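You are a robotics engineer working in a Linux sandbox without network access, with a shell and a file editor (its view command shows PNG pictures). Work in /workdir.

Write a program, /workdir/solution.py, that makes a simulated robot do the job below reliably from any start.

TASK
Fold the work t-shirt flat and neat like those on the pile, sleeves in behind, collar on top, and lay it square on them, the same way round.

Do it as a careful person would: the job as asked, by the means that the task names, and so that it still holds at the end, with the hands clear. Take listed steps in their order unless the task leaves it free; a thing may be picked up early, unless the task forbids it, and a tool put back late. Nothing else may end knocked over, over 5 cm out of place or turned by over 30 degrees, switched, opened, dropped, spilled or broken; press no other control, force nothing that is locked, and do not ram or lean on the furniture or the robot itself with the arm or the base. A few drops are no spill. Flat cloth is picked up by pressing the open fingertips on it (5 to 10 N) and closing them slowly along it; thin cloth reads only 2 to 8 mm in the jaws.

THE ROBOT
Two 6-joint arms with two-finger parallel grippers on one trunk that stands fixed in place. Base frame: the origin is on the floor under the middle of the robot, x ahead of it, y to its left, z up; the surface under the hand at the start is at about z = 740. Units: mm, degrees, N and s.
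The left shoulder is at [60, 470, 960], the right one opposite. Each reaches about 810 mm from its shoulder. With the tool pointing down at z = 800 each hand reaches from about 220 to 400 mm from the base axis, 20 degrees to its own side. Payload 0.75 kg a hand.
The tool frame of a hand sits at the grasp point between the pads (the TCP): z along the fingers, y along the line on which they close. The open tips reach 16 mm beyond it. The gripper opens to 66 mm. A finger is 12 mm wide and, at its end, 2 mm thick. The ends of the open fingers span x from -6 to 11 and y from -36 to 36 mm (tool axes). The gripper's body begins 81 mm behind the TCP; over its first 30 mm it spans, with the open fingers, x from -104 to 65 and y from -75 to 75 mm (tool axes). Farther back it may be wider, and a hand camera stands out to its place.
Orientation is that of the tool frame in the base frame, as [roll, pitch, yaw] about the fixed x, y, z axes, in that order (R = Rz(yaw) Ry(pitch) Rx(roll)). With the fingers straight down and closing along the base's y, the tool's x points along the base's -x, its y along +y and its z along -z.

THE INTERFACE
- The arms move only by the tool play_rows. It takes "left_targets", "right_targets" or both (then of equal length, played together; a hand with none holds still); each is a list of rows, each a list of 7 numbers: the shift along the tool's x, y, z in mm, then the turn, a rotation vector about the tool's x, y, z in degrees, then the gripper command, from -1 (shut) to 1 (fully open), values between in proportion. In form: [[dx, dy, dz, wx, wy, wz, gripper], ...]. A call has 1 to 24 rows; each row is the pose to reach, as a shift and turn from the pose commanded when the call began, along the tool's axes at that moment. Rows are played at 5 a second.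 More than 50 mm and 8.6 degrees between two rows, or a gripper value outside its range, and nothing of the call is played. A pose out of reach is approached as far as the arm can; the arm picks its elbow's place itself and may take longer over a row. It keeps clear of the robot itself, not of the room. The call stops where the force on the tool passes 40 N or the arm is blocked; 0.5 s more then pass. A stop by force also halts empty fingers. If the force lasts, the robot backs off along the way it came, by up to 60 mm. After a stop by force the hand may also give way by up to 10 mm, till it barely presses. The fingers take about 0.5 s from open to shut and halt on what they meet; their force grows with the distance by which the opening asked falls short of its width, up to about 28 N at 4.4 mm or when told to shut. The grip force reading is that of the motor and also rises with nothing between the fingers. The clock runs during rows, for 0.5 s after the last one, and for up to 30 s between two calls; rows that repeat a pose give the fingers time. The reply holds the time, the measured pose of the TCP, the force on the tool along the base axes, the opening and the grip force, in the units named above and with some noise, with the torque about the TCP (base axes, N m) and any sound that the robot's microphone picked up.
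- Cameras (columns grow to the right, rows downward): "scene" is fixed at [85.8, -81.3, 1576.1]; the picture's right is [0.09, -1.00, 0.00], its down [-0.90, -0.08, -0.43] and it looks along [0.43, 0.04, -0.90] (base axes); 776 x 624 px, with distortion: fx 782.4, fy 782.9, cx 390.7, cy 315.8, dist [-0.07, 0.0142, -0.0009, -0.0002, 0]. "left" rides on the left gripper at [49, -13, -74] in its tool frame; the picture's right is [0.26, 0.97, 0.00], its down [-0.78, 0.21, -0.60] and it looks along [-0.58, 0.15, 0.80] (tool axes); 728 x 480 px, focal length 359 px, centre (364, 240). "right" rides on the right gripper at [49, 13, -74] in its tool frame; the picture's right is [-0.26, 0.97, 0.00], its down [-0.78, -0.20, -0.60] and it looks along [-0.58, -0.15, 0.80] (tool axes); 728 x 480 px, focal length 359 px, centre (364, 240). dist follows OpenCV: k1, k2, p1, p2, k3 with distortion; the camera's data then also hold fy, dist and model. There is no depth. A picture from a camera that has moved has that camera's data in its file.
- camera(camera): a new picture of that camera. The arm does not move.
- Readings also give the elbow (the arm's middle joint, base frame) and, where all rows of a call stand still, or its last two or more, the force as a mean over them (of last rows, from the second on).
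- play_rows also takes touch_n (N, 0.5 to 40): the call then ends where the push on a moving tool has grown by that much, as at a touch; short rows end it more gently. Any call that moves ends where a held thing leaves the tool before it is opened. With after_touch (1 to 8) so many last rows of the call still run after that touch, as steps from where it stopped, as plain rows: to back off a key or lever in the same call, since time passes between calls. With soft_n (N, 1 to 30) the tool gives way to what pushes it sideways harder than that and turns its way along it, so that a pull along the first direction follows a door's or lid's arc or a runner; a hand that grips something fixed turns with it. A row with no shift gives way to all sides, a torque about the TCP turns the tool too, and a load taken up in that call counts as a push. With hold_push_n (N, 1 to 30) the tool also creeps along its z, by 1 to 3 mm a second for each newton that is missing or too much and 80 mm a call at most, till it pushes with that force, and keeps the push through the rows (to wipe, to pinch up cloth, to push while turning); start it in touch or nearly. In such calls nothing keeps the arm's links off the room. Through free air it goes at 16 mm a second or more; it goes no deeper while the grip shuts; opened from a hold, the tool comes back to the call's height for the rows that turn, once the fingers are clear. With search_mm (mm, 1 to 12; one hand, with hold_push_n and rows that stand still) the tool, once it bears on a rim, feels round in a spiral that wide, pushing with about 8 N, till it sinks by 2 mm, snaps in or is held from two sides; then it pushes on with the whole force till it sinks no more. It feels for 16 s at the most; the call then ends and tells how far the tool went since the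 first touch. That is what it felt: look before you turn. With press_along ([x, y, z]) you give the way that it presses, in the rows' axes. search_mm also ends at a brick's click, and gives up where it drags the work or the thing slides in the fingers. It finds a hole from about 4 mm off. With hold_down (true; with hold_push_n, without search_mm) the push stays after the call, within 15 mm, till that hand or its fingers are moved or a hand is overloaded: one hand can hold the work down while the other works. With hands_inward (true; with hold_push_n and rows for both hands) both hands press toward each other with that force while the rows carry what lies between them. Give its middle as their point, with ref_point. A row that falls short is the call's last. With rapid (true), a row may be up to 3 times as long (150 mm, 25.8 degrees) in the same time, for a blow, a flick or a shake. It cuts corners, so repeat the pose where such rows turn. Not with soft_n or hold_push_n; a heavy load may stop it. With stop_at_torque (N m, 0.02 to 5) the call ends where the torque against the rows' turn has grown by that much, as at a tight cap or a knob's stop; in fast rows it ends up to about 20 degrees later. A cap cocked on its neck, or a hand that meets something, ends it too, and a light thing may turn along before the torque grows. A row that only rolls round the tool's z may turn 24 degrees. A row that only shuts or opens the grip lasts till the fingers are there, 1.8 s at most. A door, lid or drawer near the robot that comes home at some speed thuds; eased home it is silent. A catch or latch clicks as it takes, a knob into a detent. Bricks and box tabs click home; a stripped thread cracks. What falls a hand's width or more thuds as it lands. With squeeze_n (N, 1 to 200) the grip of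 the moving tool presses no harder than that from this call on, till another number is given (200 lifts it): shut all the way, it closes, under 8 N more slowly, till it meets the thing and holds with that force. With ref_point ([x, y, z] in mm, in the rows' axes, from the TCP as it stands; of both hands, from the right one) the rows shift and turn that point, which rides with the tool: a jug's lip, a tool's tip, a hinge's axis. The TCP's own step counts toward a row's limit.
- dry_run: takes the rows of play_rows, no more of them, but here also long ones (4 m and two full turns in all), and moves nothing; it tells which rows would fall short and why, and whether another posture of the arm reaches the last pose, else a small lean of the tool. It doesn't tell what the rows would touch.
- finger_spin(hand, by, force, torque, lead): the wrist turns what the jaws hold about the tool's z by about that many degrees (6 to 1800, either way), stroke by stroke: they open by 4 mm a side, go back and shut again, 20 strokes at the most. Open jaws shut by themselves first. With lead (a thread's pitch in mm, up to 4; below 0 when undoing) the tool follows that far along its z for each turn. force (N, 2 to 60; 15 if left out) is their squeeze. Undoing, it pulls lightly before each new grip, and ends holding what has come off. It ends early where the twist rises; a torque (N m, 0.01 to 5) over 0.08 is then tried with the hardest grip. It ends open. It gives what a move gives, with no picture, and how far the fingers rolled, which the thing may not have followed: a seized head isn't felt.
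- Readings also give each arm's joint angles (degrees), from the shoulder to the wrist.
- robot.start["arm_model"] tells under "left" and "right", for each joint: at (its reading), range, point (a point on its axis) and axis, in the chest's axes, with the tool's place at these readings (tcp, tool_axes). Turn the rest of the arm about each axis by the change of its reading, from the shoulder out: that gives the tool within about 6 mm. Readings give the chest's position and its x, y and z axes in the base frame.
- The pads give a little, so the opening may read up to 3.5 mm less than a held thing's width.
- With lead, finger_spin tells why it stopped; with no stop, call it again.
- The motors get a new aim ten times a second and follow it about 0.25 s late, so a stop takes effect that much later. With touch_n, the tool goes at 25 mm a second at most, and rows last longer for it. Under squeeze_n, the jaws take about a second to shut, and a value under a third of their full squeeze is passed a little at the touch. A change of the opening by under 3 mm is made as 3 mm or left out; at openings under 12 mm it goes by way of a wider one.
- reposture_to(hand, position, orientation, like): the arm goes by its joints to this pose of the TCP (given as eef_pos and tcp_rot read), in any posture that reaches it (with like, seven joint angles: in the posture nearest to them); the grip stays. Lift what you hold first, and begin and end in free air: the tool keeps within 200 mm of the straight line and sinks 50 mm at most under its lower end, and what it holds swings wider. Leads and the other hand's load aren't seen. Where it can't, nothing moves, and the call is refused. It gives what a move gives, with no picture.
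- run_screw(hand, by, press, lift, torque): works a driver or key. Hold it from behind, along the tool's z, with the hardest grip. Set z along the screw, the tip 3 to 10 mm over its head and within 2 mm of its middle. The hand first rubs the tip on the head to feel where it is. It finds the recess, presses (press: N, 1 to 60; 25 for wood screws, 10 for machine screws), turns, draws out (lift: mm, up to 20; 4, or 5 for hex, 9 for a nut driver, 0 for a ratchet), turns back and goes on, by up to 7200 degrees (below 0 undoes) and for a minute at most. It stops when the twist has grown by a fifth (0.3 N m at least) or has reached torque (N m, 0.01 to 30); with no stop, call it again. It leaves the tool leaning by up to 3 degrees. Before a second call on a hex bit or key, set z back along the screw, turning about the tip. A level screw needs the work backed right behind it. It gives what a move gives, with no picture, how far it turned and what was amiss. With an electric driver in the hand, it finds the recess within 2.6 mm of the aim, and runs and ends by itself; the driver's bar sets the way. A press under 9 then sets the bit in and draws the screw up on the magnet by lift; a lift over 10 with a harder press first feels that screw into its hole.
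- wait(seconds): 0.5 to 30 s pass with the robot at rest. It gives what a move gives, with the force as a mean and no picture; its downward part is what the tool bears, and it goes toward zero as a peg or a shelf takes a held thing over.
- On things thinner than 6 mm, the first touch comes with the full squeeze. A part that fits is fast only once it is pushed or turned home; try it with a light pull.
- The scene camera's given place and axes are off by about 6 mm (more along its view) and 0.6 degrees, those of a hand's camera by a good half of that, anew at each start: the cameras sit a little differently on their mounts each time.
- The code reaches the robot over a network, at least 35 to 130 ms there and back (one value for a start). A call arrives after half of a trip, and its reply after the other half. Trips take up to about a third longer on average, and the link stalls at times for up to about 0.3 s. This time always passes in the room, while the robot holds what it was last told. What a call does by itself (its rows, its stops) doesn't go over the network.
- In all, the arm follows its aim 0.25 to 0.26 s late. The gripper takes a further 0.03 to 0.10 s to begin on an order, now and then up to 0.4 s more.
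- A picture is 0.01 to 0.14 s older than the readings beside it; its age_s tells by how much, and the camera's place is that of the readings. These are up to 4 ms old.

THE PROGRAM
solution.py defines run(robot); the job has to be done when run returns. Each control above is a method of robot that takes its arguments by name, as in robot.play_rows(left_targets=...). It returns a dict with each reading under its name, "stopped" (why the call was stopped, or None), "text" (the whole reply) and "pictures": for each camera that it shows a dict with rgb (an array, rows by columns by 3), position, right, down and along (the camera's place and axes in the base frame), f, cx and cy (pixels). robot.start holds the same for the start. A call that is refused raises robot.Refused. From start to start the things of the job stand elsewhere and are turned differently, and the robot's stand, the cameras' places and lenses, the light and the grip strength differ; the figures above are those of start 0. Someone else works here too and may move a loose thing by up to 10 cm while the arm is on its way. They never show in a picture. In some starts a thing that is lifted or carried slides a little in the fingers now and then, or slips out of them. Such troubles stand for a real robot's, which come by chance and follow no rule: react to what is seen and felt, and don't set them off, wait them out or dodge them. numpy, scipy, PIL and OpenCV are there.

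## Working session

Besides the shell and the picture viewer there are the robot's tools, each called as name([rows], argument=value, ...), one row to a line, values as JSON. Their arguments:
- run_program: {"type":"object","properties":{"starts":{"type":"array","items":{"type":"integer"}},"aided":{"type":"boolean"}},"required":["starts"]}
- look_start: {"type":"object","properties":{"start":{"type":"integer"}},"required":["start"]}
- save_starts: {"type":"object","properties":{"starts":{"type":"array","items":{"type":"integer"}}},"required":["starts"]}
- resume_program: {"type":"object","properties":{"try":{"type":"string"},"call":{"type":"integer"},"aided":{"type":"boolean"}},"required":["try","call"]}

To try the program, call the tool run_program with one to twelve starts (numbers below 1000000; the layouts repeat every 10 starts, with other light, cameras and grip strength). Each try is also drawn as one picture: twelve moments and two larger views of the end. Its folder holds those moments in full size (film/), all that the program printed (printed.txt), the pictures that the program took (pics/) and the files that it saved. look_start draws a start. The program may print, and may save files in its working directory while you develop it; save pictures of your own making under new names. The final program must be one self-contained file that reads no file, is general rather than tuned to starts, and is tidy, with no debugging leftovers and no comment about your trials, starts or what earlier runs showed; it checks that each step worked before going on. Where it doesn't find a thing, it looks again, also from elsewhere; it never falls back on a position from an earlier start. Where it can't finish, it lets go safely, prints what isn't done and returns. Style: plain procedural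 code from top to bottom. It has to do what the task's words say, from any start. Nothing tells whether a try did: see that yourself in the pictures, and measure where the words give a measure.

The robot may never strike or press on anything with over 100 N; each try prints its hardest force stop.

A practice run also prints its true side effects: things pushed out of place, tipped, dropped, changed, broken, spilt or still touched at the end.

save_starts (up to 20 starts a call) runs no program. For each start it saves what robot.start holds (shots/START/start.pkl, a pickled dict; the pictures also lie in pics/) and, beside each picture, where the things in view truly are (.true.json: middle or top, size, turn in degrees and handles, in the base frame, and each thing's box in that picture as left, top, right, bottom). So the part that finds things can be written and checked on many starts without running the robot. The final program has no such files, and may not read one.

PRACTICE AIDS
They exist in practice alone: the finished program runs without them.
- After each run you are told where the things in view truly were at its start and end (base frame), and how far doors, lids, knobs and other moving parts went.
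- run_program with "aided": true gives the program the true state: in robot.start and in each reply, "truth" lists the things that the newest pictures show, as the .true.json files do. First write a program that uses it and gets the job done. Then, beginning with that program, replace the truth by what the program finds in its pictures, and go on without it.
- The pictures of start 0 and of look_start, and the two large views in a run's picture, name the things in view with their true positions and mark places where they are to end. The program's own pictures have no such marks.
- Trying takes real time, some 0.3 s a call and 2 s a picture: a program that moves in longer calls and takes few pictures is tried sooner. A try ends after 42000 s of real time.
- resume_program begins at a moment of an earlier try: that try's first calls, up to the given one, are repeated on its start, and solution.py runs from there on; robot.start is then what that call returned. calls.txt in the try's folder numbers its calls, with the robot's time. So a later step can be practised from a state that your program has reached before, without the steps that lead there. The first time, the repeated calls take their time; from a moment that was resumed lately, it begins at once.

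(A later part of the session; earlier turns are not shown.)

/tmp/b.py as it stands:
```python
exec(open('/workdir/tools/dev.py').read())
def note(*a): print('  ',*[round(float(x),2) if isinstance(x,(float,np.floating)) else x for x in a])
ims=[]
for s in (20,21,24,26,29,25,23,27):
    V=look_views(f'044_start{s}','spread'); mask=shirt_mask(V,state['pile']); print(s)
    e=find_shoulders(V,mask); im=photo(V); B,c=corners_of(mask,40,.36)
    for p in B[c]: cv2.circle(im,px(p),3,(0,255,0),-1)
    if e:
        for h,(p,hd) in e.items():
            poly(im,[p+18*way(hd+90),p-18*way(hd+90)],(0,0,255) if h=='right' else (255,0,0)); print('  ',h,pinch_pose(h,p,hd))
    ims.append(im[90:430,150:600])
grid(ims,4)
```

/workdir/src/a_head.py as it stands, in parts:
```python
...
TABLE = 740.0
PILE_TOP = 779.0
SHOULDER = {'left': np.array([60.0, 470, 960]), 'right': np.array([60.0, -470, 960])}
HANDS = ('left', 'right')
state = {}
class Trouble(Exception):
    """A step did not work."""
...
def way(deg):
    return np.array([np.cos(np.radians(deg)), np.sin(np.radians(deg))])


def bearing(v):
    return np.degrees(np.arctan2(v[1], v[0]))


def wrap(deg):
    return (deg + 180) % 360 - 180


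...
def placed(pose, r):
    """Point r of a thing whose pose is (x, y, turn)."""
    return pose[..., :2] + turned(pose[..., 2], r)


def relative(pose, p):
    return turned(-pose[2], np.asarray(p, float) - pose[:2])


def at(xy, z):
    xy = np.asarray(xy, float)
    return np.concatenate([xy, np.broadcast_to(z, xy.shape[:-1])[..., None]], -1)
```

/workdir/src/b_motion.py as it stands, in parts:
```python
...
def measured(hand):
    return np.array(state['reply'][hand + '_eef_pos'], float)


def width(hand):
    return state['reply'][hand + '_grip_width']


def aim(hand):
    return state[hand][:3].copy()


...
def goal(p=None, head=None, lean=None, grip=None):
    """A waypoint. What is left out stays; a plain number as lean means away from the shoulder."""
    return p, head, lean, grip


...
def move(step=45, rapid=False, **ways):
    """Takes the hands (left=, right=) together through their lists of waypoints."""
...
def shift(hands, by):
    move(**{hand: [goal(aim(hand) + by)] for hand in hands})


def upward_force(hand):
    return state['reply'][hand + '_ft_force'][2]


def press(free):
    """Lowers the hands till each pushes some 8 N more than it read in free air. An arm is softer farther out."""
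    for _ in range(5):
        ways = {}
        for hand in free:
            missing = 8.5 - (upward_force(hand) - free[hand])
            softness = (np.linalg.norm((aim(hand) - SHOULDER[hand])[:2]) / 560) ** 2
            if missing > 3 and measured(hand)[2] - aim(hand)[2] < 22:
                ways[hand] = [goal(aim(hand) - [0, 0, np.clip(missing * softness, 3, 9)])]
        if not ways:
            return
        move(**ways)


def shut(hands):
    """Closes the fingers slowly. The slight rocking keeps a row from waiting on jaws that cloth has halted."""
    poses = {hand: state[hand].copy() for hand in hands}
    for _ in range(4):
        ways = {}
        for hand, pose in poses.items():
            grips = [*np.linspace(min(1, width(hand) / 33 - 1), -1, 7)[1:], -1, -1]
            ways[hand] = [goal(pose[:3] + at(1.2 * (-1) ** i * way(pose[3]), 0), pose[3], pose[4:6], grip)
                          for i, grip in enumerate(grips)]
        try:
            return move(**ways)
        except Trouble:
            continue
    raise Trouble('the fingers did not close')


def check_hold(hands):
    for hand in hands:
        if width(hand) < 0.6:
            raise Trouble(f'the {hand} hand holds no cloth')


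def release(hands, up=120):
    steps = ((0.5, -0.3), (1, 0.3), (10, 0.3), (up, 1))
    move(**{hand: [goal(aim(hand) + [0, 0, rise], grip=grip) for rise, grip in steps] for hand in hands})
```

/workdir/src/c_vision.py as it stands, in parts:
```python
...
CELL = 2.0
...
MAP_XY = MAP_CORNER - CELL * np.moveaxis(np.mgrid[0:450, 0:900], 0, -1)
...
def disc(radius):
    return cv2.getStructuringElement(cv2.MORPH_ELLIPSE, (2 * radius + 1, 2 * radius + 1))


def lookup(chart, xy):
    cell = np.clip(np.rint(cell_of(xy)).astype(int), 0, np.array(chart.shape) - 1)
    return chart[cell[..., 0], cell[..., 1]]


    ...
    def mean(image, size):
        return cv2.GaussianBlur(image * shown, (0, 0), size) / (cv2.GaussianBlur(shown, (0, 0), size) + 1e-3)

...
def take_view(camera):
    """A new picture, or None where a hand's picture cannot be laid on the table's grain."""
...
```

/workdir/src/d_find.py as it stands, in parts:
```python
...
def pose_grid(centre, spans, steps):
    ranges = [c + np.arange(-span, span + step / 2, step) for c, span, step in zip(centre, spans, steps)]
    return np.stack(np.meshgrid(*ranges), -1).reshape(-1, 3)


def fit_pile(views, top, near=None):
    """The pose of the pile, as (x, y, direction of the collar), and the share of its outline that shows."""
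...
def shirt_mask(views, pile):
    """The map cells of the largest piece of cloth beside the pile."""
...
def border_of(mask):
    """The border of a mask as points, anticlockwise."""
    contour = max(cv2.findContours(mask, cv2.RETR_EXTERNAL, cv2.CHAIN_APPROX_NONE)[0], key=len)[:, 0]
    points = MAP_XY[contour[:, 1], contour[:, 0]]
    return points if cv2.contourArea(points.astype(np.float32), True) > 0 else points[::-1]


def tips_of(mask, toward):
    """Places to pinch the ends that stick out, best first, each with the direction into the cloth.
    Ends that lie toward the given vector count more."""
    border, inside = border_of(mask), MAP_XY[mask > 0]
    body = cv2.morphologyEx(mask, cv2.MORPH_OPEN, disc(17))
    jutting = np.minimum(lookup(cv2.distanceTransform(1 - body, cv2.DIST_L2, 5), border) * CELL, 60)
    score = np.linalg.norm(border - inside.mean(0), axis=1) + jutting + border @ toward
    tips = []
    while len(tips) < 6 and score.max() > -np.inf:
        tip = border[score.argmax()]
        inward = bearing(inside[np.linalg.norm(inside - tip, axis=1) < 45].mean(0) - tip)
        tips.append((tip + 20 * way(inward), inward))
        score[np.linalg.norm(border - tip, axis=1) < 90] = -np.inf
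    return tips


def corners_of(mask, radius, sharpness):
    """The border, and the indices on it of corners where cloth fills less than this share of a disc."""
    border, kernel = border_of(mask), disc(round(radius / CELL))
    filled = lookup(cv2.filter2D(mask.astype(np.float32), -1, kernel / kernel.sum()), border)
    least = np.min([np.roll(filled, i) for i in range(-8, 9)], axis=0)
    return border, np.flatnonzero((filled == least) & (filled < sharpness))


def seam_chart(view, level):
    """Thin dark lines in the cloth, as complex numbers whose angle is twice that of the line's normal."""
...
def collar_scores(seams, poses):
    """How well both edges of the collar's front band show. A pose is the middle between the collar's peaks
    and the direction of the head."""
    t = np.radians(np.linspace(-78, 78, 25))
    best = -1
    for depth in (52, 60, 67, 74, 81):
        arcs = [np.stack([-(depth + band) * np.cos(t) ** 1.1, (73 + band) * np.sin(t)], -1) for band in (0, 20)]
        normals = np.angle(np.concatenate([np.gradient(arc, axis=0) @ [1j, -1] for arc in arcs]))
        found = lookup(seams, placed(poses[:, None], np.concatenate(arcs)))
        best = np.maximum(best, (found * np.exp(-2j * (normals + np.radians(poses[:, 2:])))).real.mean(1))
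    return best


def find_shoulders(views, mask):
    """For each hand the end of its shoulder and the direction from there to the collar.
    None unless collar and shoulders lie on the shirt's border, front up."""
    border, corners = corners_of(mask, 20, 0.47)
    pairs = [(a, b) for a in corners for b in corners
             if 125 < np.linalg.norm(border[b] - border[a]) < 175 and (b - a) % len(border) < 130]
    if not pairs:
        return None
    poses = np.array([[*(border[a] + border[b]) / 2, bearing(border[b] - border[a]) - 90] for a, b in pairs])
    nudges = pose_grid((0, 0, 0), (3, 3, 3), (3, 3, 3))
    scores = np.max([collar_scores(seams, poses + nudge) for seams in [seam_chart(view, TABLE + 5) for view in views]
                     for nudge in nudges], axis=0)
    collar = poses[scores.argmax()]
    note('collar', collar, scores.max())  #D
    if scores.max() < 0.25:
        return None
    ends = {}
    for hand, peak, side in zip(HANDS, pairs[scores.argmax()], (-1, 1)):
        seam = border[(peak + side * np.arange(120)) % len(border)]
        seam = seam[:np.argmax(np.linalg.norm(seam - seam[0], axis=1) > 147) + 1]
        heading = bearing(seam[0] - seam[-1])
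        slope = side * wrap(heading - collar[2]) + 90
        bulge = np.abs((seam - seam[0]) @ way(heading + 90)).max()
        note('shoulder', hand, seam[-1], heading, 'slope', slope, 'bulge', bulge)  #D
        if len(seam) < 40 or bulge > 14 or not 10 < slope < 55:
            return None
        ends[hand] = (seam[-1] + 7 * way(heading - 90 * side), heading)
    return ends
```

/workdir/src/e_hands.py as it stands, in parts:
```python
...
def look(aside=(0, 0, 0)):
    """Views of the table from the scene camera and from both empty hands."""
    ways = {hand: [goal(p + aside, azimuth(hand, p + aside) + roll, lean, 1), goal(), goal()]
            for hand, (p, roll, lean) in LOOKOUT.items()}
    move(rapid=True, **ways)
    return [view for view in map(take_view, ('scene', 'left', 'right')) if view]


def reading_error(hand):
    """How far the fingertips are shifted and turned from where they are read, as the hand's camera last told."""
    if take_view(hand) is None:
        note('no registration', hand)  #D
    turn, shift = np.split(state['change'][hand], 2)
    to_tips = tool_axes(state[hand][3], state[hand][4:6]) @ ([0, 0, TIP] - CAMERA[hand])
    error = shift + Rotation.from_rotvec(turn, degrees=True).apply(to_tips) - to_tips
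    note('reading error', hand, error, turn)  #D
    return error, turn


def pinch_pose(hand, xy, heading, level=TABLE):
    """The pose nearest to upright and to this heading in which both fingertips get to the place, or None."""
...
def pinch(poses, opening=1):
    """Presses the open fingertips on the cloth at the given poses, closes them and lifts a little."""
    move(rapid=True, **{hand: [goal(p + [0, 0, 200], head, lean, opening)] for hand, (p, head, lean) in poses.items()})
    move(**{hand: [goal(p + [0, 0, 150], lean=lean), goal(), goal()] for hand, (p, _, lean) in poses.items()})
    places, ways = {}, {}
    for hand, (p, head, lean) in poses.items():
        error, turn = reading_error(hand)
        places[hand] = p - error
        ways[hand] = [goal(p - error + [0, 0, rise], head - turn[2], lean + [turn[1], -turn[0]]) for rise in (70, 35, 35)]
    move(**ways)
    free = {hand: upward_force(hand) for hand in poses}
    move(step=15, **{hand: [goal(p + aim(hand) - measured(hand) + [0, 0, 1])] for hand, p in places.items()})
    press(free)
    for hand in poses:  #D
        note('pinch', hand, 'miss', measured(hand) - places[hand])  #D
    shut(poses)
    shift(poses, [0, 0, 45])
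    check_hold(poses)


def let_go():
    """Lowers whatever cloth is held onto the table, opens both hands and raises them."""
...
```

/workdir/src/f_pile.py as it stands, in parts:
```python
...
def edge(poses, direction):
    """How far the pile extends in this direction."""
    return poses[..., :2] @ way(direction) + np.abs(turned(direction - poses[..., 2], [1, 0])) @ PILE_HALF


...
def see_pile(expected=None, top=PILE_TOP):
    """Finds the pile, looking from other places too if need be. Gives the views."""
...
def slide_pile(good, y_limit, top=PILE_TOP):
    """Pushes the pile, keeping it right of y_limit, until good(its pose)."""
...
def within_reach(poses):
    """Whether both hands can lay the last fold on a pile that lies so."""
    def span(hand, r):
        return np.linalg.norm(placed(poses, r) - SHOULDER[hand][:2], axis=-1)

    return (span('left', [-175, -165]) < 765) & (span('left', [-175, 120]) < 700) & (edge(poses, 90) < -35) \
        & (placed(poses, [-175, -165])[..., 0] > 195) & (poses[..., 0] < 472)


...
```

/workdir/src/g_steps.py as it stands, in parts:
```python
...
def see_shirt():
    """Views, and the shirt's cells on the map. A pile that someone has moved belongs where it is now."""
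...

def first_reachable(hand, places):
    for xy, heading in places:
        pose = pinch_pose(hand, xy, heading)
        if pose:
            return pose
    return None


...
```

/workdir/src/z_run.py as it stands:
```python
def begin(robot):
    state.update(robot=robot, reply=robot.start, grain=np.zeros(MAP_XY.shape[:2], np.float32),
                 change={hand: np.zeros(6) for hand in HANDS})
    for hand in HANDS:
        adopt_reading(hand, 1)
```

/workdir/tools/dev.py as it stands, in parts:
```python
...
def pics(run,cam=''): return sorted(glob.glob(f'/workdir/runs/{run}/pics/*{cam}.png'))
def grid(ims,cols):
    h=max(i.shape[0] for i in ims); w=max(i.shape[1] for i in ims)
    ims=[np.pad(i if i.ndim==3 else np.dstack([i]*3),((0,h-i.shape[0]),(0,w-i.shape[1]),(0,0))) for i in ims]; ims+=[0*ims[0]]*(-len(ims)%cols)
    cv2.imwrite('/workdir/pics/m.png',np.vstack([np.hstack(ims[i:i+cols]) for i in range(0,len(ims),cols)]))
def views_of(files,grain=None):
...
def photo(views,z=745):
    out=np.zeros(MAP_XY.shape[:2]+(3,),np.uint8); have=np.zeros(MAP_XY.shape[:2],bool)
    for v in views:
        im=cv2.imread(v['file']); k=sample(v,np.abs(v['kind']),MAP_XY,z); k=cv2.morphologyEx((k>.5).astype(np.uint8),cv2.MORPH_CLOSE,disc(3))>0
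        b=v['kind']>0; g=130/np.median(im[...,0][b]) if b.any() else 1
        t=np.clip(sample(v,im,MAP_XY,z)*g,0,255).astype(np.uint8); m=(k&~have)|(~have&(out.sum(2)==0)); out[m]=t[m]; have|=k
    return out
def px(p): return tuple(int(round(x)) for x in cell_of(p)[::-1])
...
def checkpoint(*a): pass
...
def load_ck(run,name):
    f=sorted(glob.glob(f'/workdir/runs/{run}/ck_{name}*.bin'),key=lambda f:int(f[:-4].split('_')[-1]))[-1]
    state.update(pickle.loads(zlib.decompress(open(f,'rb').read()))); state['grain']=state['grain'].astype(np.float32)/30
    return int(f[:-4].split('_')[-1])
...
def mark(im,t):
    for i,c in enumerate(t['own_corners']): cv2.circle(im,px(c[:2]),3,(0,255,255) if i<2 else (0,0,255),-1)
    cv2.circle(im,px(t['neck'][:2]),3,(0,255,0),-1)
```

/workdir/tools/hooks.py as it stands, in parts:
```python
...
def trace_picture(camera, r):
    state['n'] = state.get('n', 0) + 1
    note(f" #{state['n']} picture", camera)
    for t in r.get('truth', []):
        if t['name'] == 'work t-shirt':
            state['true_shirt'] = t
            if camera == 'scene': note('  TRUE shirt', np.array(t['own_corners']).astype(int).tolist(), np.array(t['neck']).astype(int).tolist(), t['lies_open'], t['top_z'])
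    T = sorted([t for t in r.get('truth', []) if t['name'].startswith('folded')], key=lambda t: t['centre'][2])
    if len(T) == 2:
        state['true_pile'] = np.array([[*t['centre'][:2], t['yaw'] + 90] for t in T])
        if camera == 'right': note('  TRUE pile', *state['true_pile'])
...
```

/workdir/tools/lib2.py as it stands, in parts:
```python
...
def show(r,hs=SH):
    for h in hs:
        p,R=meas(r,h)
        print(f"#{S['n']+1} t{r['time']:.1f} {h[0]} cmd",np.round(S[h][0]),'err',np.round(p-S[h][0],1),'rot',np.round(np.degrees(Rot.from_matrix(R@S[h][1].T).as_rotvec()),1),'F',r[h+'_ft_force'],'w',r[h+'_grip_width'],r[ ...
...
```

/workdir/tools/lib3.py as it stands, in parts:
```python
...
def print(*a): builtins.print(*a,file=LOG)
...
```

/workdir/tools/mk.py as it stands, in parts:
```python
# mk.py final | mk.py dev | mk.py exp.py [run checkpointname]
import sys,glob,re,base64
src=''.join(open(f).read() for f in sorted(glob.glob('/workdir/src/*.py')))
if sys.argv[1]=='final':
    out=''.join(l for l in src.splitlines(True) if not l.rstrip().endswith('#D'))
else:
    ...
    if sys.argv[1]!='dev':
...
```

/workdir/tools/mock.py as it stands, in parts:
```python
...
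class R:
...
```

View /workdir/pics/m.png

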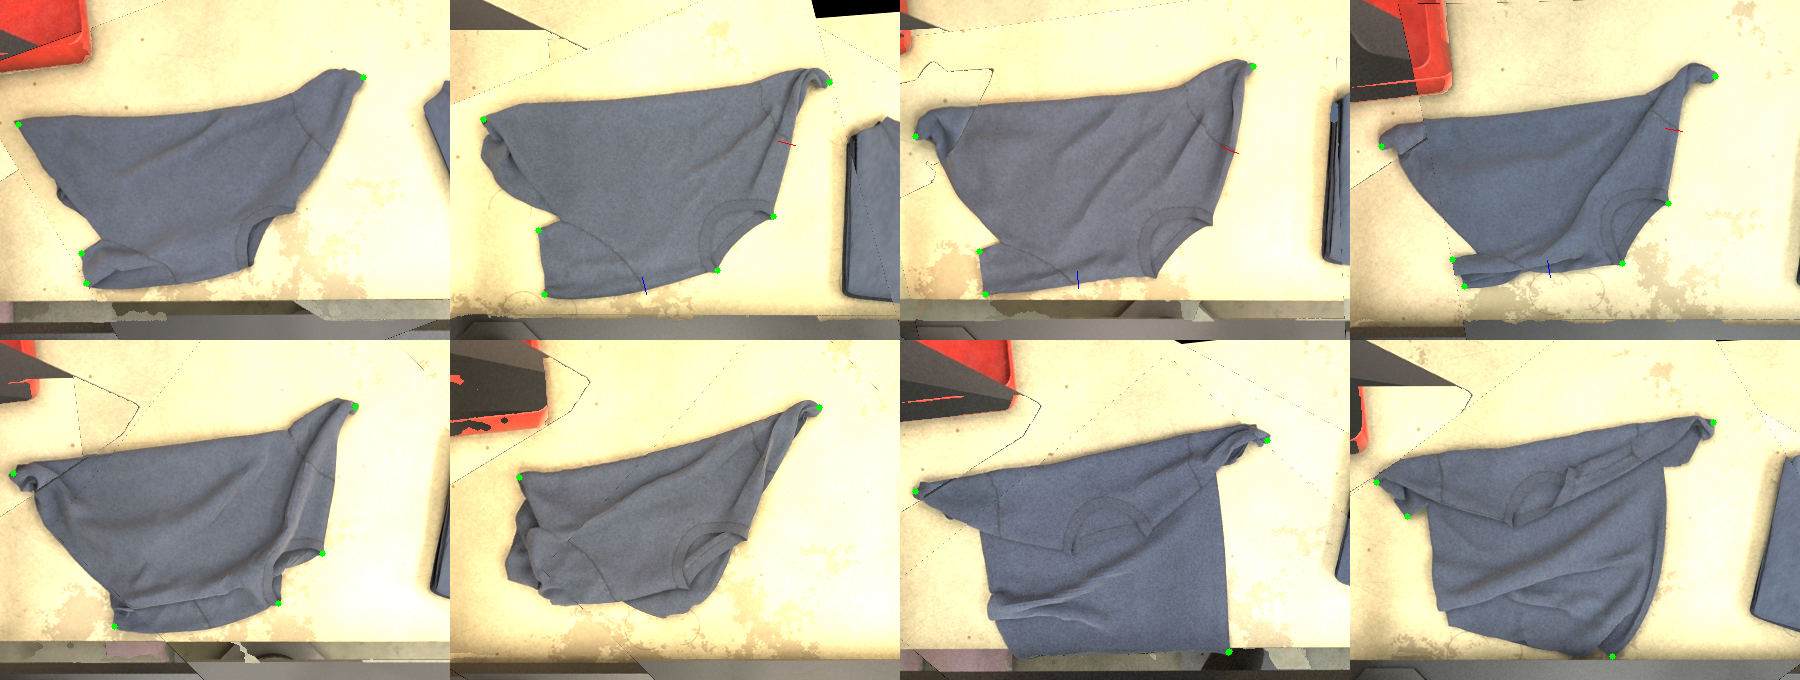

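```bash
cd /workdir && python3 - <<'E'
p='src/d_find.py'; s=open(p).read()
s=s.replace("for depth in (52, 60, 67, 74, 81):","for depth in (46, 53, 60, 67, 74, 81):")
s=s.replace("""    nudges = pose_grid((0, 0, 0), (3, 3, 3), (3, 3, 3))
    scores = np.max([collar_scores(seams, poses + nudge) for seams in [seam_chart(view, TABLE + 5) for view in views]
                     for nudge in nudges], axis=0)
""","""    near = (poses[:, None] + pose_grid((0, 0, 0), (8, 8, 6), (4, 4, 3))).reshape(-1, 3)
    scores = np.max([collar_scores(seam_chart(view, TABLE + 5), near).reshape(len(poses), -1) for view in views], (0, 2))
""")
s=s.replace("if scores.max() < 0.25:","if scores.max() < 0.23:")
open(p,'w').write(s)
E
python3 /tmp/b.py | grep -v "^   reading"; cat > /tmp/c.py <<'E'
exec(open('/workdir/tools/dev.py').read())
ims=[]
for r in [f'043_start{s}' for s in range(10,20)]+[f'044_start{s}' for s in (20,21,23,24,25,26,27,28,29)]:
    load_ck(r,'rope'); F=pics(r); i=[i for i,f in enumerate(F) if 'scene' in f and '/000_' not in f][1]
    V=views_of(F[i:i+(4 if r[2]=='4' else 3)],state['grain'])
    pile,sc=fit_pile(V,PILE_TOP); mask=shirt_mask(V,pile); im=photo(V)
    B,c=corners_of(mask,40,.40)
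    tip=tips_of(mask,[0,-3])[0][0]; d=np.linalg.norm(B[c]-tip,axis=1); far=c[d>.8*d.max()]
    for p in B[c]: cv2.circle(im,px(p),3,(0,255,0),-1)
    cv2.circle(im,px(B[far[B[far,0].argmax()]]),8,(0,0,255),1); mark(im,state['true_shirt']); cv2.putText(im,r,(110,200),0,.5,(0,0,0))
    ims.append(im[180:420,100:520])
grid(ims,4)
E
python3 /tmp/c.py
```

```text
20
   collar [ 350.    53.  -127.2] 0.27
   shoulder left [256. 236.] -74.27 slope 37.06 bulge 9.3
   shoulder right [530. -66.] 148.24 slope 5.45 bulge 6.24
21
   collar [ 334.   10. -136.] 0.47
   shoulder left [242. 210.] -75.22 slope 29.18 bulge 3.28
   shoulder right [532. -80.] 166.72 slope 32.76 bulge 5.16
   left (array([250.1, 208.7, 755.7]), np.float64(-66.21727395738432), array([-4.8, 11. ]))
   right (array([528.8, -72.1, 755.2]), np.float64(166.71513351509782), array([17.5, -4.1]))
24
   collar [ 321.    36.  -137.5] 0.42
   shoulder left [254. 244.] -85.36 slope 37.87 bulge 6.52
   shoulder right [518. -66.] 163.52 slope 31.01 bulge 5.11
   left (array([261.3, 240.4, 755.5]), np.float64(-85.36453657309737), array([-1.2, 15. ]))
   right (array([515.2, -57.9, 755.2]), np.float64(163.52311860631204), array([17.3, -5.1]))
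26
   collar [ 354.    10.  -127.5] 0.43
   shoulder left [276. 202.] -82.97 slope 45.5 bulge 3.18
   shoulder right [560. -54.] 172.97 slope 30.45 bulge 6.91
   left (array([282.9, 202.9, 756. ]), np.float64(-82.9716037610504), array([ 0., -0.]))
   right (array([552.2, -46.4, 753.4]), np.float64(175.9716037610504), array([32.9, -2.3]))
29
   collar [ 344.     0.  -131.3] 0.34
   shoulder left [244. 184.] -70.35 slope 29.0 bulge 5.92
   shoulder right [540. -66.] 171.43 slope 32.78 bulge 2.98
   left (array([252. , 182.5, 755.5]), np.float64(-70.34617594194671), array([-5. , 14.1]))
   right (array([534.6, -58.1, 754.6]), np.float64(171.43085812016238), array([23.7, -3.6]))
25
   collar [ 358.    57.  -125.1] 0.36
   shoulder left [296. 250.] -90.77 slope 55.66 bulge 27.05
23
   collar [640.  -26.    8.9] 0.14
27
```

View /workdir/pics/m.png

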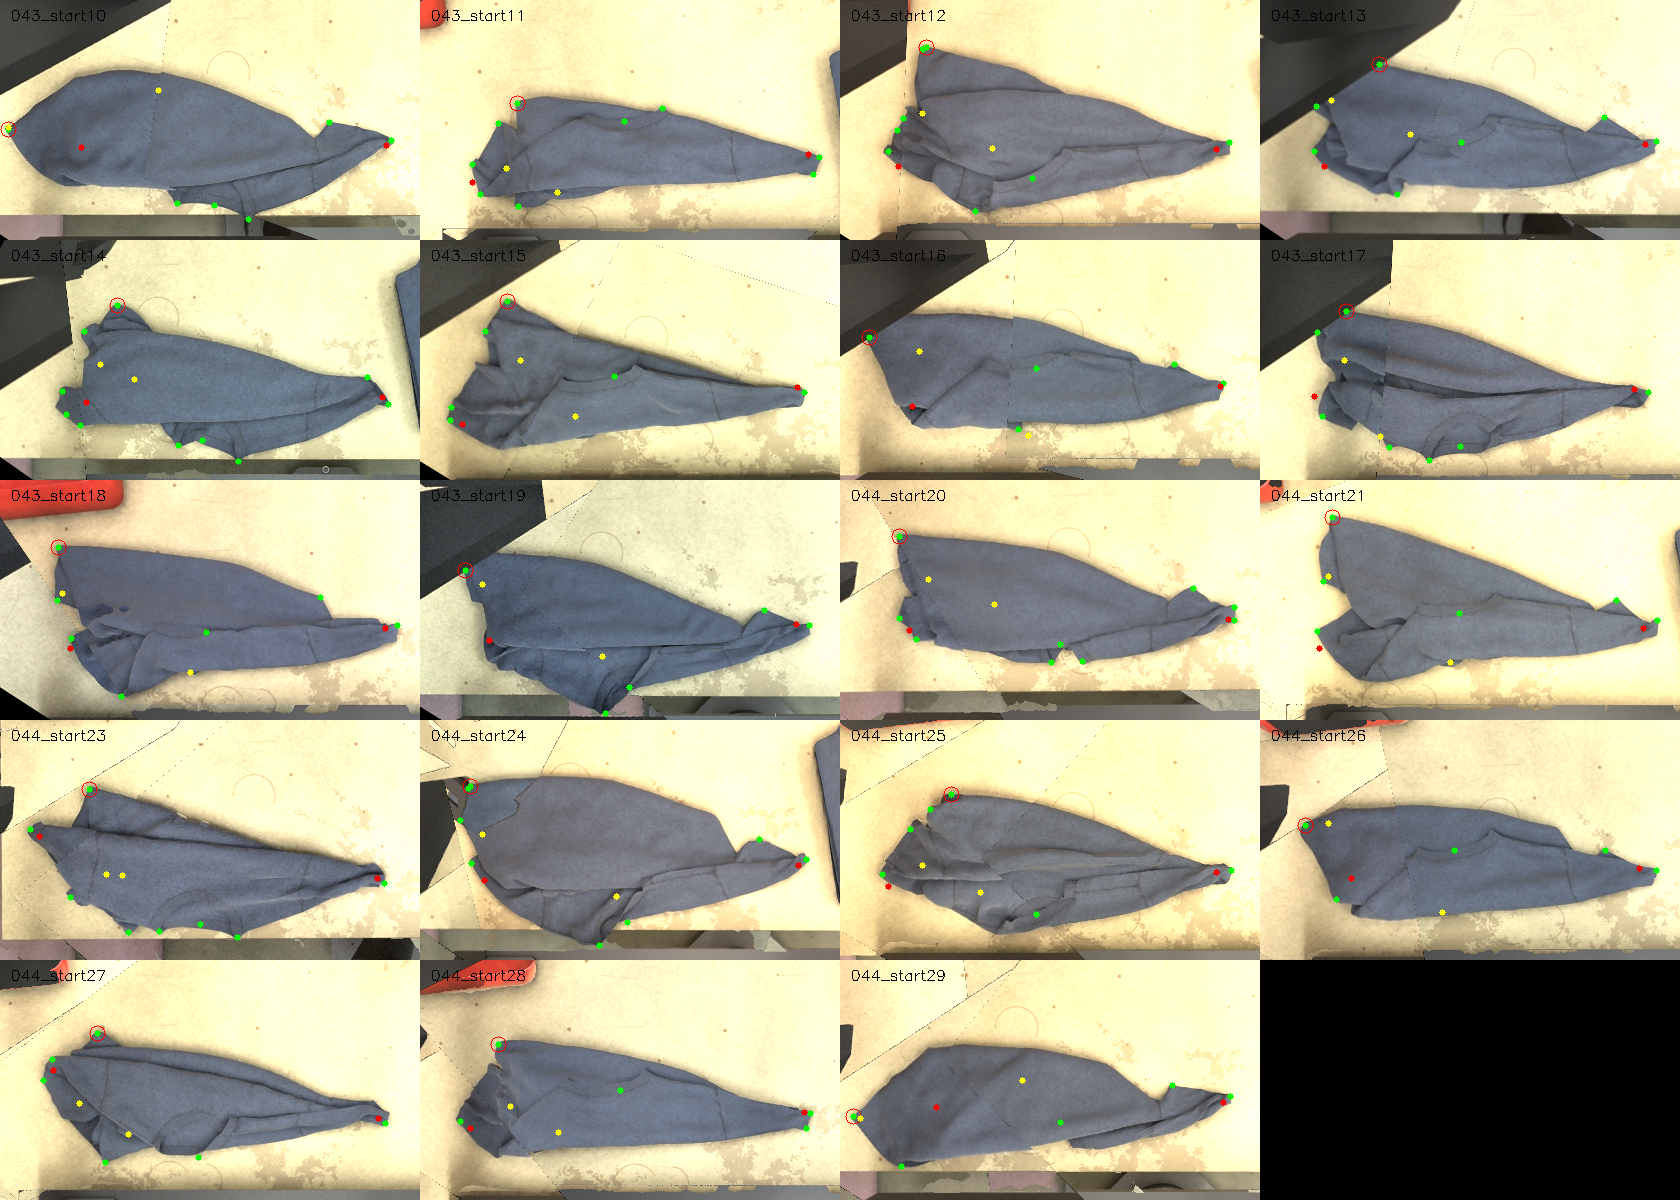

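```bash
cd /workdir && sed -i 's/or not 10 < slope < 55/or not 0 < slope < 55/' src/d_find.py; ls runs/039_start0/pics runs/037_start0/pics runs/038_start0/pics | grep png | tr '\n' ' '; sed -n '/^def run/,$p' runs/037_start0/solution.py | cut -c1-260;  sed -n '/^def run/,$p' runs/038_start0/solution.py | cut -c1-260; cat runs/039_start0/log.txt | tail -30 | cut -c1-200
```

```text
093_scene.png 095_scene.png 100_scene.png 101_scene.png 102_scene.png 105_scene.png 111_scene.png 093_scene.png 095_scene.png 100_scene.png 101_scene.png def run(robot):
    init(robot)
    pose=np.array([443,-296,np.radians(-46)]); th=134; hl=-20; hr=0; D=143.5
    both([pair(world(pose,[-22,v]),790+H,th,D,hl,hr) for v,H in ((30,450),(-80,350),(-135,300),(-135,260))],step=35); report(pose)
    both([pair(world(pose,[-22,v]),790+H,th,D,hl,hr) for v,H in ((-115,235),(85,35),(112,18))],step=30)
    release(['left','right']); park(); report(pose)
def run(robot):
    init(robot)
    pose=np.array([443,-296,np.radians(-46)])
    pat(pose,-145,-90,44); move(right=[W([300,-620,1100],-30,0)],quiet=True); report(pose)
    pat(pose,-70,-85,44); pat(pose,0,-60,44); pat(pose,-150,0,-46); move(right=[W([300,-620,1100],-30,0)],quiet=True); report(pose)
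#66 t192.5 l [ 210 -285 1060   92   15  -74] err [ 8  2 -2] F [-3 11 -2] w 4.2 27.8
#66 t192.5 r [ 425 -486 1055  134    0    0] err [-1  5 -5] F [5 0 0] w 6.4 8.8
call 67 corners [[69, 44], [-176, -44], [-190, -177], [194, -156]] neck [172, -149] 912.0 own [[135, -141], [17, 53], [69, 31], [-5, -119]] top 1075.0
[443.0, -296.0, 769.0] -46.0
[450.0, -299.0, 749.0] -43.0
#68 t195.9 l [408 -93 808 113  11 -17] err [-4 -4  4] F [-7 10  1] w 4.2 28.2
#68 t195.9 r [ 613 -305  808  134    0    0] err [-4  3 -2] F [-11  -3   1] w 6.6 8.9
#69 t202.7 l [408 -93 928 113  13 -21] err [ -2   1 -19] F [ 1  0 -2] w 65.9 0.1
#69 t202.7 r [ 613 -305  928  134    2    1] err [ -3   3 -19] F [ 2  0 -2] w 65.7 0.0
call 71 picture scene
  shirt [[616, -304, 784], [493, -269, 781], [514, -323, 784], [427, -329, 803]] [560, -428, 781] 0.28 849.0 [[639, -321], [387, -94], [227, -252], [453, -502]]
call 72 corners [[154, 124], [-184, 100], [-182, -125], [155, -136]] neck [176, -8] 781.0 own [[126, 119], [15, 55], [69, 32], [13, -34]] top 849.0
```

View /workdir/runs/039_start0/film.png

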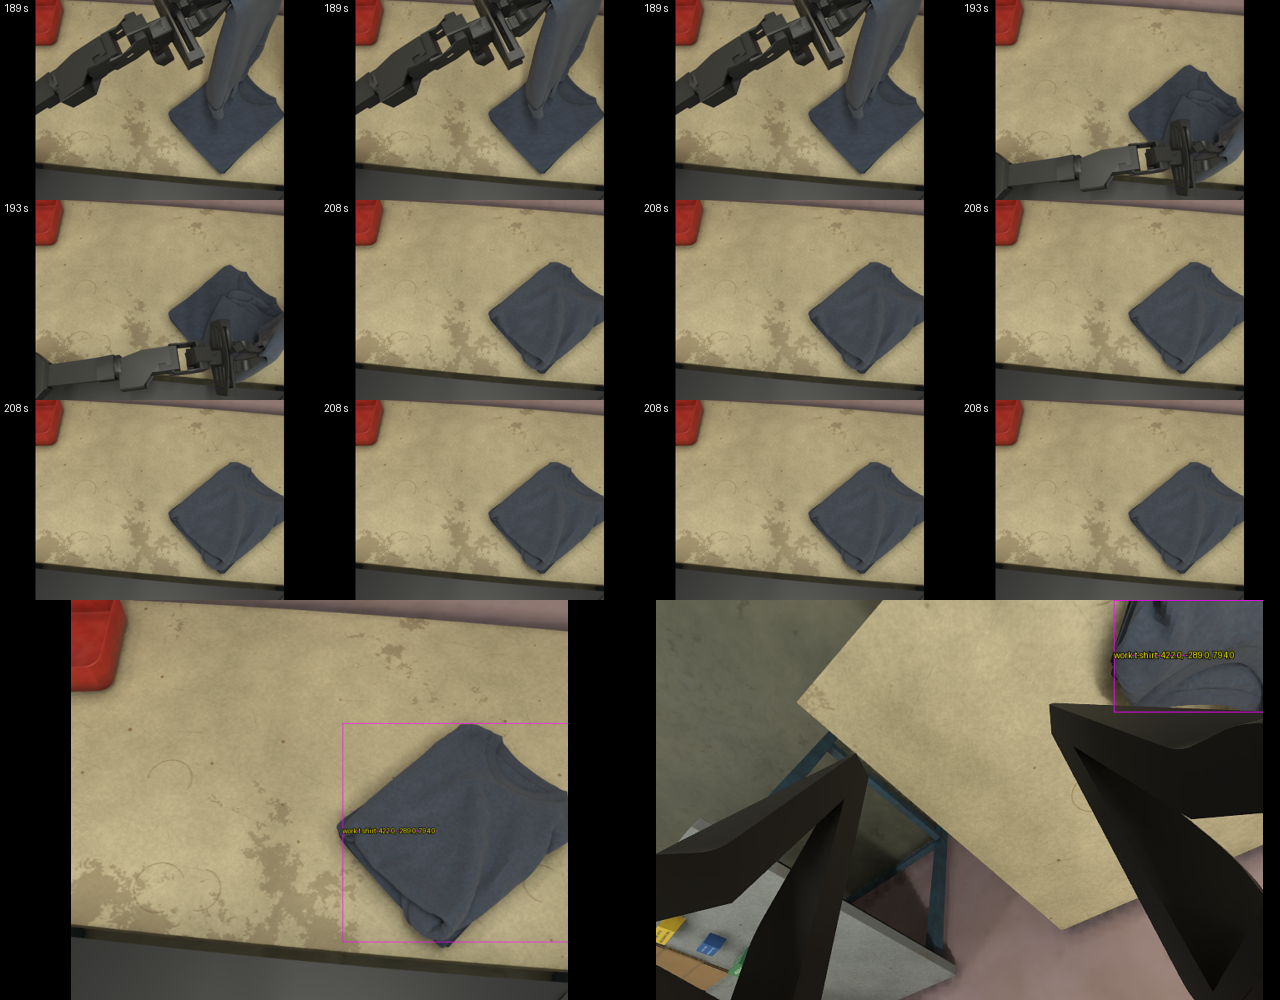

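```bash
cd /workdir
cat runs/044_start20/pics/047_scene.json | head -c 600; echo; python3 - <<'E'
import pickle,zlib,glob
d=pickle.loads(zlib.decompress(open(glob.glob('/workdir/runs/044_start20/ck_spread*')[0],'rb').read()))
print(d['true_shirt'])
E
grep -n -A14 "^def pat" tools/lib3.py runs/038_start0/solution.py | cut -c1-220 | head -40
```

```text
{"position": [154.9, -100.3, 1599.7], "right": [0.3587, -0.9335, 0.0], "down": [-0.8815, -0.3387, -0.329], "along": [0.3071, 0.118, -0.9443], "f": 782.4, "cx": 390.7, "cy": 315.8, "fy": 782.9, "dist": [-0.07, 0.0142, -0.0009, -0.0002, 0], "model": "radial", "age_s": 0.025}
{'name': 'work t-shirt', 'centre': [454.0, 223.0, 750.0], 'corners': [[666.0, -124.0, 743.0], [559.0, 550.0, 764.0], [244.0, 433.0, 750.0], [396.0, 3.0, 752.0]], 'top_z': 785.0, 'own_corners': [[319.0, 241.0, 747.0], [520.0, 496.0, 742.0], [256.0, 406.0, 741.0], [642.0, -133.0, 754.0]], 'lies_open': 0.49, 'neck': [357.0, 64.0, 742.0]}
runs/038_start0/solution.py:195:def pat(pose,u,v,hd,z=786):
runs/038_start0/solution.py-196-    p=world(pose,[u,v]); move(right=[W([*p,900],hd,0,0),W([*p,z+40]),W([*p,z+16]),W([*p,z+15]),W([*p,z+40]),W([*p,900])],step=35)
runs/038_start0/solution.py-197-def run(robot):
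runs/038_start0/solution.py-198-    init(robot)
runs/038_start0/solution.py-199-    pose=np.array([443,-296,np.radians(-46)])
runs/038_start0/solution.py-200-    pat(pose,-145,-90,44); move(right=[W([300,-620,1100],-30,0)],quiet=True); report(pose)
runs/038_start0/solution.py-201-    pat(pose,-70,-85,44); pat(pose,0,-60,44); pat(pose,-150,0,-46); move(right=[W([300,-620,1100],-30,0)],quiet=True); report(pose)
```

```bash
cd /workdir && python3 - <<'E'
p='src/b_motion.py'; s=open(p).read()
a=s.index('def press(free):'); b=s.index('def check_hold')
s=s[:a]+'''def press(free):
    """Lowers the hands till each pushes some 8 N more than it read in free air. An arm is softer farther out."""
    for _ in range(7):
        ways = {}
        for hand in free:
            missing = 8.5 - (upward_force(hand) - free[hand])
            softness = (np.linalg.norm((aim(hand) - SHOULDER[hand])[:2]) / 560) ** 2
            if missing < -8 or missing > 3 and measured(hand)[2] - aim(hand)[2] < 22:
                ways[hand] = [goal(aim(hand) - [0, 0, np.sign(missing) * np.clip(abs(missing) * softness, 2.5, 9)])]
        if not ways:
            return
        move(**ways)


def shut(hands):
    """Closes the fingers slowly. The slight rocking keeps a row from waiting on jaws that cloth has halted."""
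    poses = {hand: state[hand].copy() for hand in hands}
    for _ in range(5):
        ways = {}
        for hand, pose in poses.items():
            grips = [*np.linspace(min(1, width(hand) / 33 - 1), -1, 7)[1:], -1, -1, -1]
            ways[hand] = [goal(pose[:3] + at(1.2 * (-1) ** i * way(pose[3]), 0), pose[3], pose[4:6], grip)
                          for i, grip in enumerate(grips)]
        try:
            return move(**ways)
        except Trouble as trouble:
            for hand in hands:
                poses[hand][2] += 4 if 'force' in str(trouble) and hand in str(trouble) else 0
    raise Trouble('the fingers did not close')


'''+s[b:]
open(p,'w').write(s)

p='src/e_hands.py'; s=open(p).read()
s=s.replace("    error = shift + Rotation.from_rotvec(turn, degrees=True).apply(to_tips) - to_tips\n","    error = (shift + Rotation.from_rotvec(turn, degrees=True).apply(to_tips) - to_tips) * [1, 1, 0]\n")
s=s.replace("goal(p + aim(hand) - measured(hand) + [0, 0, 1])","goal(p + aim(hand) - measured(hand))")
open(p,'w').write(s)

p='src/f_pile.py'; s=open(p).read()
s=s.replace("(edge(poses, 90) < -35)","(edge(poses, 90) < -55)")
open(p,'w').write(s)

p='src/d_find.py'; s=open(p).read()
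a=s.index('def tips_of'); b=s.index('def corners_of')
s=s[:a]+'''def place_at(mask, tip):
    """Where to pinch an end of the cloth, and the direction from that end into the cloth."""
    inside = MAP_XY[mask > 0]
    inward = bearing(inside[np.linalg.norm(inside - tip, axis=1) < 45].mean(0) - tip)
    return tip + 22 * way(inward), inward


def tips_of(mask, toward):
    """The ends that stick out, best first. Ends that lie toward the given vector count more."""
    border = border_of(mask)
    body = cv2.morphologyEx(mask, cv2.MORPH_OPEN, disc(17))
    jutting = np.minimum(lookup(cv2.distanceTransform(1 - body, cv2.DIST_L2, 5), border) * CELL, 60)
    score = np.linalg.norm(border - MAP_XY[mask > 0].mean(0), axis=1) + jutting + border @ toward
    tips = []
    while len(tips) < 6 and score.max() > -np.inf:
        tips.append(border[score.argmax()])
        score[np.linalg.norm(border - tips[-1], axis=1) < 90] = -np.inf
    return tips


'''+s[b:]
a=s.index('def find_shoulders')
s=s[:a]+'''def find_collar(views, mask):
    """The collar's pose, the shirt's border and the indices on it of the collar's peaks, the wearer's left first.
    None unless the collar lies on the border, front up."""
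    border, corners = corners_of(mask, 20, 0.47)
    pairs = [(a, b) for a in corners for b in corners
             if 125 < np.linalg.norm(border[b] - border[a]) < 175 and (b - a) % len(border) < 130]
    if not pairs:
        return None
    poses = np.array([[*(border[a] + border[b]) / 2, bearing(border[b] - border[a]) - 90] for a, b in pairs])
    near = (poses[:, None] + pose_grid((0, 0, 0), (8, 8, 6), (4, 4, 3))).reshape(-1, 3)
    scores = np.max([collar_scores(seam_chart(view, TABLE + 5), near).reshape(len(poses), -1) for view in views], (0, 2))
    note('collar', poses[scores.argmax()], scores.max())  #D
    return (poses[scores.argmax()], border, pairs[scores.argmax()]) if scores.max() > 0.23 else None


def find_shoulders(views, mask):
    """For each hand the end of its shoulder and the direction from there to the collar, or None."""
    found = find_collar(views, mask)
    if not found:
        return None
    collar, border, peaks = found
    ends = {}
    for hand, peak, side in zip(HANDS, peaks, (-1, 1)):
        seam = border[(peak + side * np.arange(120)) % len(border)]
        seam = seam[:np.argmax(np.linalg.norm(seam - seam[0], axis=1) > 147) + 1]
        heading = bearing(seam[0] - seam[-1])
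        slope = side * wrap(heading - collar[2]) + 90
        bulge = np.abs((seam - seam[0]) @ way(heading + 90)).max()
        note('shoulder', hand, seam[-1], heading, 'slope', slope, 'bulge', bulge)  #D
        if len(seam) < 40 or bulge > 14 or not 0 < slope < 55:
            return None
        ends[hand] = (seam[-1] + 7 * way(heading - 90 * side), heading)
    return ends


def measure_half(views, mask):
    """The pose of the shirt folded in half (middle of the fold, direction of the collar) and its length."""
    found = find_collar(views, mask)
    if not found:
        raise Trouble('the collar does not lie on top')
    collar, border, _ = found
    near = border - collar[:2]
    fold = near[(near[:, 0] > 250) & (np.abs(near[:, 1]) < 165)]
    if len(fold) < 100:
        raise Trouble('the shirt is not folded across')
    slope, offset = np.polyfit(fold[:, 1], fold[:, 0], 1)
    direction, length = 180 - np.degrees(np.arctan(slope)), offset / np.hypot(1, slope)
    waviness = np.abs(fold[:, 0] - slope * fold[:, 1] - offset).max()
    note('half', collar, 'direction', direction, 'length', length, 'skew', wrap(collar[2] - direction), 'wavy', waviness)  #D
    return np.array([*(collar[:2] - length * way(direction)), direction]), length

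'''
open(p,'w').write(s)

p='src/g_steps.py'; s=open(p).read()
a=s.index('def first_reachable')
s=s[:a]+'''def first_reachable(hand, mask, tips):
    for tip in tips:
        pose = pinch_pose(hand, *place_at(mask, tip))
        if pose:
            return pose
    raise Trouble(f'the {hand} hand reaches no end of the shirt')


def lay_out_long(mask, toward):
    """Hangs the shirt from one of its ends and lays it along the table's front, that end to the right."""
    pinch({'left': first_reachable('left', mask, tips_of(mask, toward))})
    p = aim('left')
    move(left=[goal(p + [0, 0, 120]), goal([380, np.clip(p[1], 150, 480), 1250], -30, 0), goal([335, 640, 1480], -30)])
    check_hold(['left'])
    move(left=[goal([330, 620, 1430]), goal([320, -40, 790], -60, 0)])
    release(['left'])


def stretch_out(mask, side):
    """Lifts the shirt by its right end and by a corner of its left end, the farthest from the robot (side 1) or
    the nearest (side -1), so that it falls open, and lays it down away from the robot."""
    right = first_reachable('right', mask, tips_of(mask, [0, -3])[:2])
    border, corners = corners_of(mask, 40, 0.42)
    spans = np.linalg.norm(border[corners] - right[0][:2], axis=1)
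    ends = border[corners][(spans > 0.8 * spans.max(initial=0)) | (spans > 540)]
    left = first_reachable('left', mask, sorted(ends, key=lambda p: -side * p[0]))
    gap = np.linalg.norm(left[0] - right[0])
    note('rope', left[0], right[0], gap)  #D
    pinch({'left': left, 'right': right})
    y = -105 + np.clip(gap - 20, 300, 670)
    move(left=[goal([290, y, 900]), goal([260, y, 1230], -60, 30), goal([260, y, 1150]), goal([370, y, 930], lean=0),
               goal([530, y - 10, 850])],
         right=[goal([300, -80, 900]), goal([260, -105, 1230], 30, 30), goal([260, -105, 1150]),
                goal([410, -105, 930], lean=0), goal([640, -105, 820])])
    check_hold(HANDS)
    move(left=[goal(aim('left') + [0, -15, -50])], right=[goal(aim('right') + [-5, 15, -25])])
    release(HANDS)


def spread_out():
    """Works the shirt open until its collar and shoulders show. Gives the poses for pinching the shoulders."""
    for step in (0, 1, 1, -1, -1) * 2:
        views, mask = see_shirt()
        slide_pile(out_of_the_way, 50)
        ends = find_shoulders(views, mask) or {}
        poses = {hand: pinch_pose(hand, *ends[hand]) for hand in ends}
        if poses and all(poses.values()):
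            return poses
        checkpoint('unspread')  #D
        try:
            if step:
                stretch_out(mask, step)
            else:
                lay_out_long(mask, [0, 0.2])
        except Trouble as trouble:
            note('trouble', trouble)  #D
            let_go()
    raise Trouble('the shirt did not fall open')


# ---------------------------------------------------------------- folding

def fold_in_half(shoulders):
    """Hangs the shirt from its shoulders and lays it down in a U: the lower half first, the upper half back over it."""
    fold, drop, middle, half_span = 605, 272, 215, 197
    pinch(shoulders, opening=0.1)

    def both(*waypoints):
        move(**{hand: [goal([x, middle + side * half_span, z], -90 * side, lean) for x, z, lean in waypoints]
                for hand, side in zip(HANDS, (1, -1))})
        check_hold(HANDS)

    shift(HANDS, [0, 0, 130])
    both((400, 1250, 30), (300, 1410, 50), (270, 1410, 50))
    take_view('scene')  #D
    both((262, 1400, 50), (260, 1390, 50), (300, 1330, 50), (400, 1280, 40), (fold + 45, 773 + drop, 0), (fold, 758 + drop, 0),
         (fold - 0.7 * drop, 758 + 0.7 * drop, 0), (fold - drop - 5, 775, 0))
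    release(HANDS)


def fold_onto_pile(half, length):
    """Lifts the half-folded shirt along its right fold line, so that this side hangs behind, carries it over the
    pile and lays it down in a U, which turns the left side under."""
    pile = state['pile']
    along = {'left': 20, 'right': length - 65}
    poses = {hand: pinch_pose(hand, placed(half, [along[hand], 142]), half[2] - 180) for hand in HANDS}
    if not all(poses.values()):
        raise Trouble('the fold line is out of reach')
    ends = {'left': along['left'] - length / 2 - 6, 'right': along['right'] - length / 2 + 6}
    head = pile[2] + 180

    move(rapid=True, **{hand: [goal(at(placed(pile, [ends[hand], 116]), 960), head, 0), goal(), goal()] for hand in HANDS})
    errors = {hand: reading_error(hand)[0] for hand in HANDS}
    move(rapid=True, left=[goal([480, 200, 1050], 0, 0)], right=[goal([400, -250, 1050], 30, 0)])

    pinch(poses)
    note('widths', width('left'), width('right'))  #D
    shift(HANDS, [0, 0, 30])
    half_span = (ends['right'] - ends['left']) / 2
    middle = (aim('left') + aim('right'))[:2] / 2
    swing = [(0, middle + [0, 60], 1000), (20, (450, 130), 1200), (55, (480, 60), 1290), (90, (500, -50), 1300)]
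    move(**{hand: [goal(at(centre + side * half_span * way(turn), z), turn, 0) for turn, centre, z in swing]
            for hand, side in zip(HANDS, (1, -1))})
    check_hold(HANDS)

    def lay(step, *waypoints):
        move(step, **{hand: [goal(at(placed(pile, [ends[hand] + u, v]), PILE_TOP + height) - errors[hand], head, 0)
                             for u, v, height in waypoints] for hand in HANDS})
        check_hold(HANDS)

    lay(45, (0, 70, 520), (0, 70, 515))
    checkpoint('hang')  #D
    take_view('scene')  #D
    lay(35, (0, 10, 460), (0, -100, 370), (0, -152, 326), (0, -152, 278))
    lay(30, (0, -122, 250), (0, 88, 46), (0, 116, 29))
    release(HANDS)
'''
open(p,'w').write(s)
E
cat > exp.py <<'E'
def report():
    t = state['true_shirt']; P = state['true_pile'][1]
    note('REPORT corners', relative(P, np.array(t['corners'])[:, :2]).astype(int).tolist(), 'neck', relative(P, t['neck'][:2]), 'own', relative(P, np.array(t['own_corners'])[:, :2]).astype(int).tolist(), 'top', t['top_z'])
def run(robot):
    begin(robot)
    try:
        see_pile(); state['home'] = state['pile']
        poses = spread_out()
        checkpoint('spread')
        fold_in_half(poses)
        views, mask = see_shirt()
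        checkpoint('half')
        half, length = measure_half(views, mask)
        slide_pile(within_reach, -50)
        state['half'] = half, length
        checkpoint('ready')
        fold_onto_pile(half, length)
        look(); report()
        checkpoint('laid')
    except Exception:
        note(_tb.format_exc())
E
sed -i "s/for step in (0, 1, 1, -1, -1) \* 2:/for step in (0, 1, 1, -1):/" src/g_steps.py
python3 tools/mk.py exp.py; cat > /tmp/t.py <<'E'
exec(open('/workdir/tools/mock.py').read().split("G['run'](R())")[0])
r=R(); G['begin'](r); S=G['state']; S['pile']=np.array([450,-305,-55.]); S['home']=S['pile']
G['look']()
G['fold_in_half']({'left':G['pinch_pose']('left',np.array([250,208.]),-75),'right':G['pinch_pose']('right',np.array([530,-72.]),166)})
G['look']()
G['fold_onto_pile'](np.array([605,215,180.]),362)
print(open('/tmp/log.txt').read())
E
python3 /tmp/t.py 041_start0 | cut -c1-70
```

```text
Traceback (most recent call last):
  File "/tmp/t.py", line 4, in <module>
    G['fold_in_half']({'left':G['pinch_pose']('left',np.array([250,208.]),-75),'right':G['pinch_pose']('right',np.array([530,-72.]),166)})
    ~~~~~~~~~~~~~~~~~^^^^^^^^^^^^^^^^^^^^^^^^^^^^^^^^^^^^^^^^^^^^^^^^^^^^^^^^^^^^^^^^^^^^^^^^^^^^^^^^^^^^^^^^^^^^^^^^^^^^^^^^^^^^^^^^^^^^^
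  File "solution", line 875, in fold_in_half
  File "solution", line 868, in both
  File "solution", line 195, in move
  File "solution", line 164, in rows_between
Trouble: no smooth way to the pose
```

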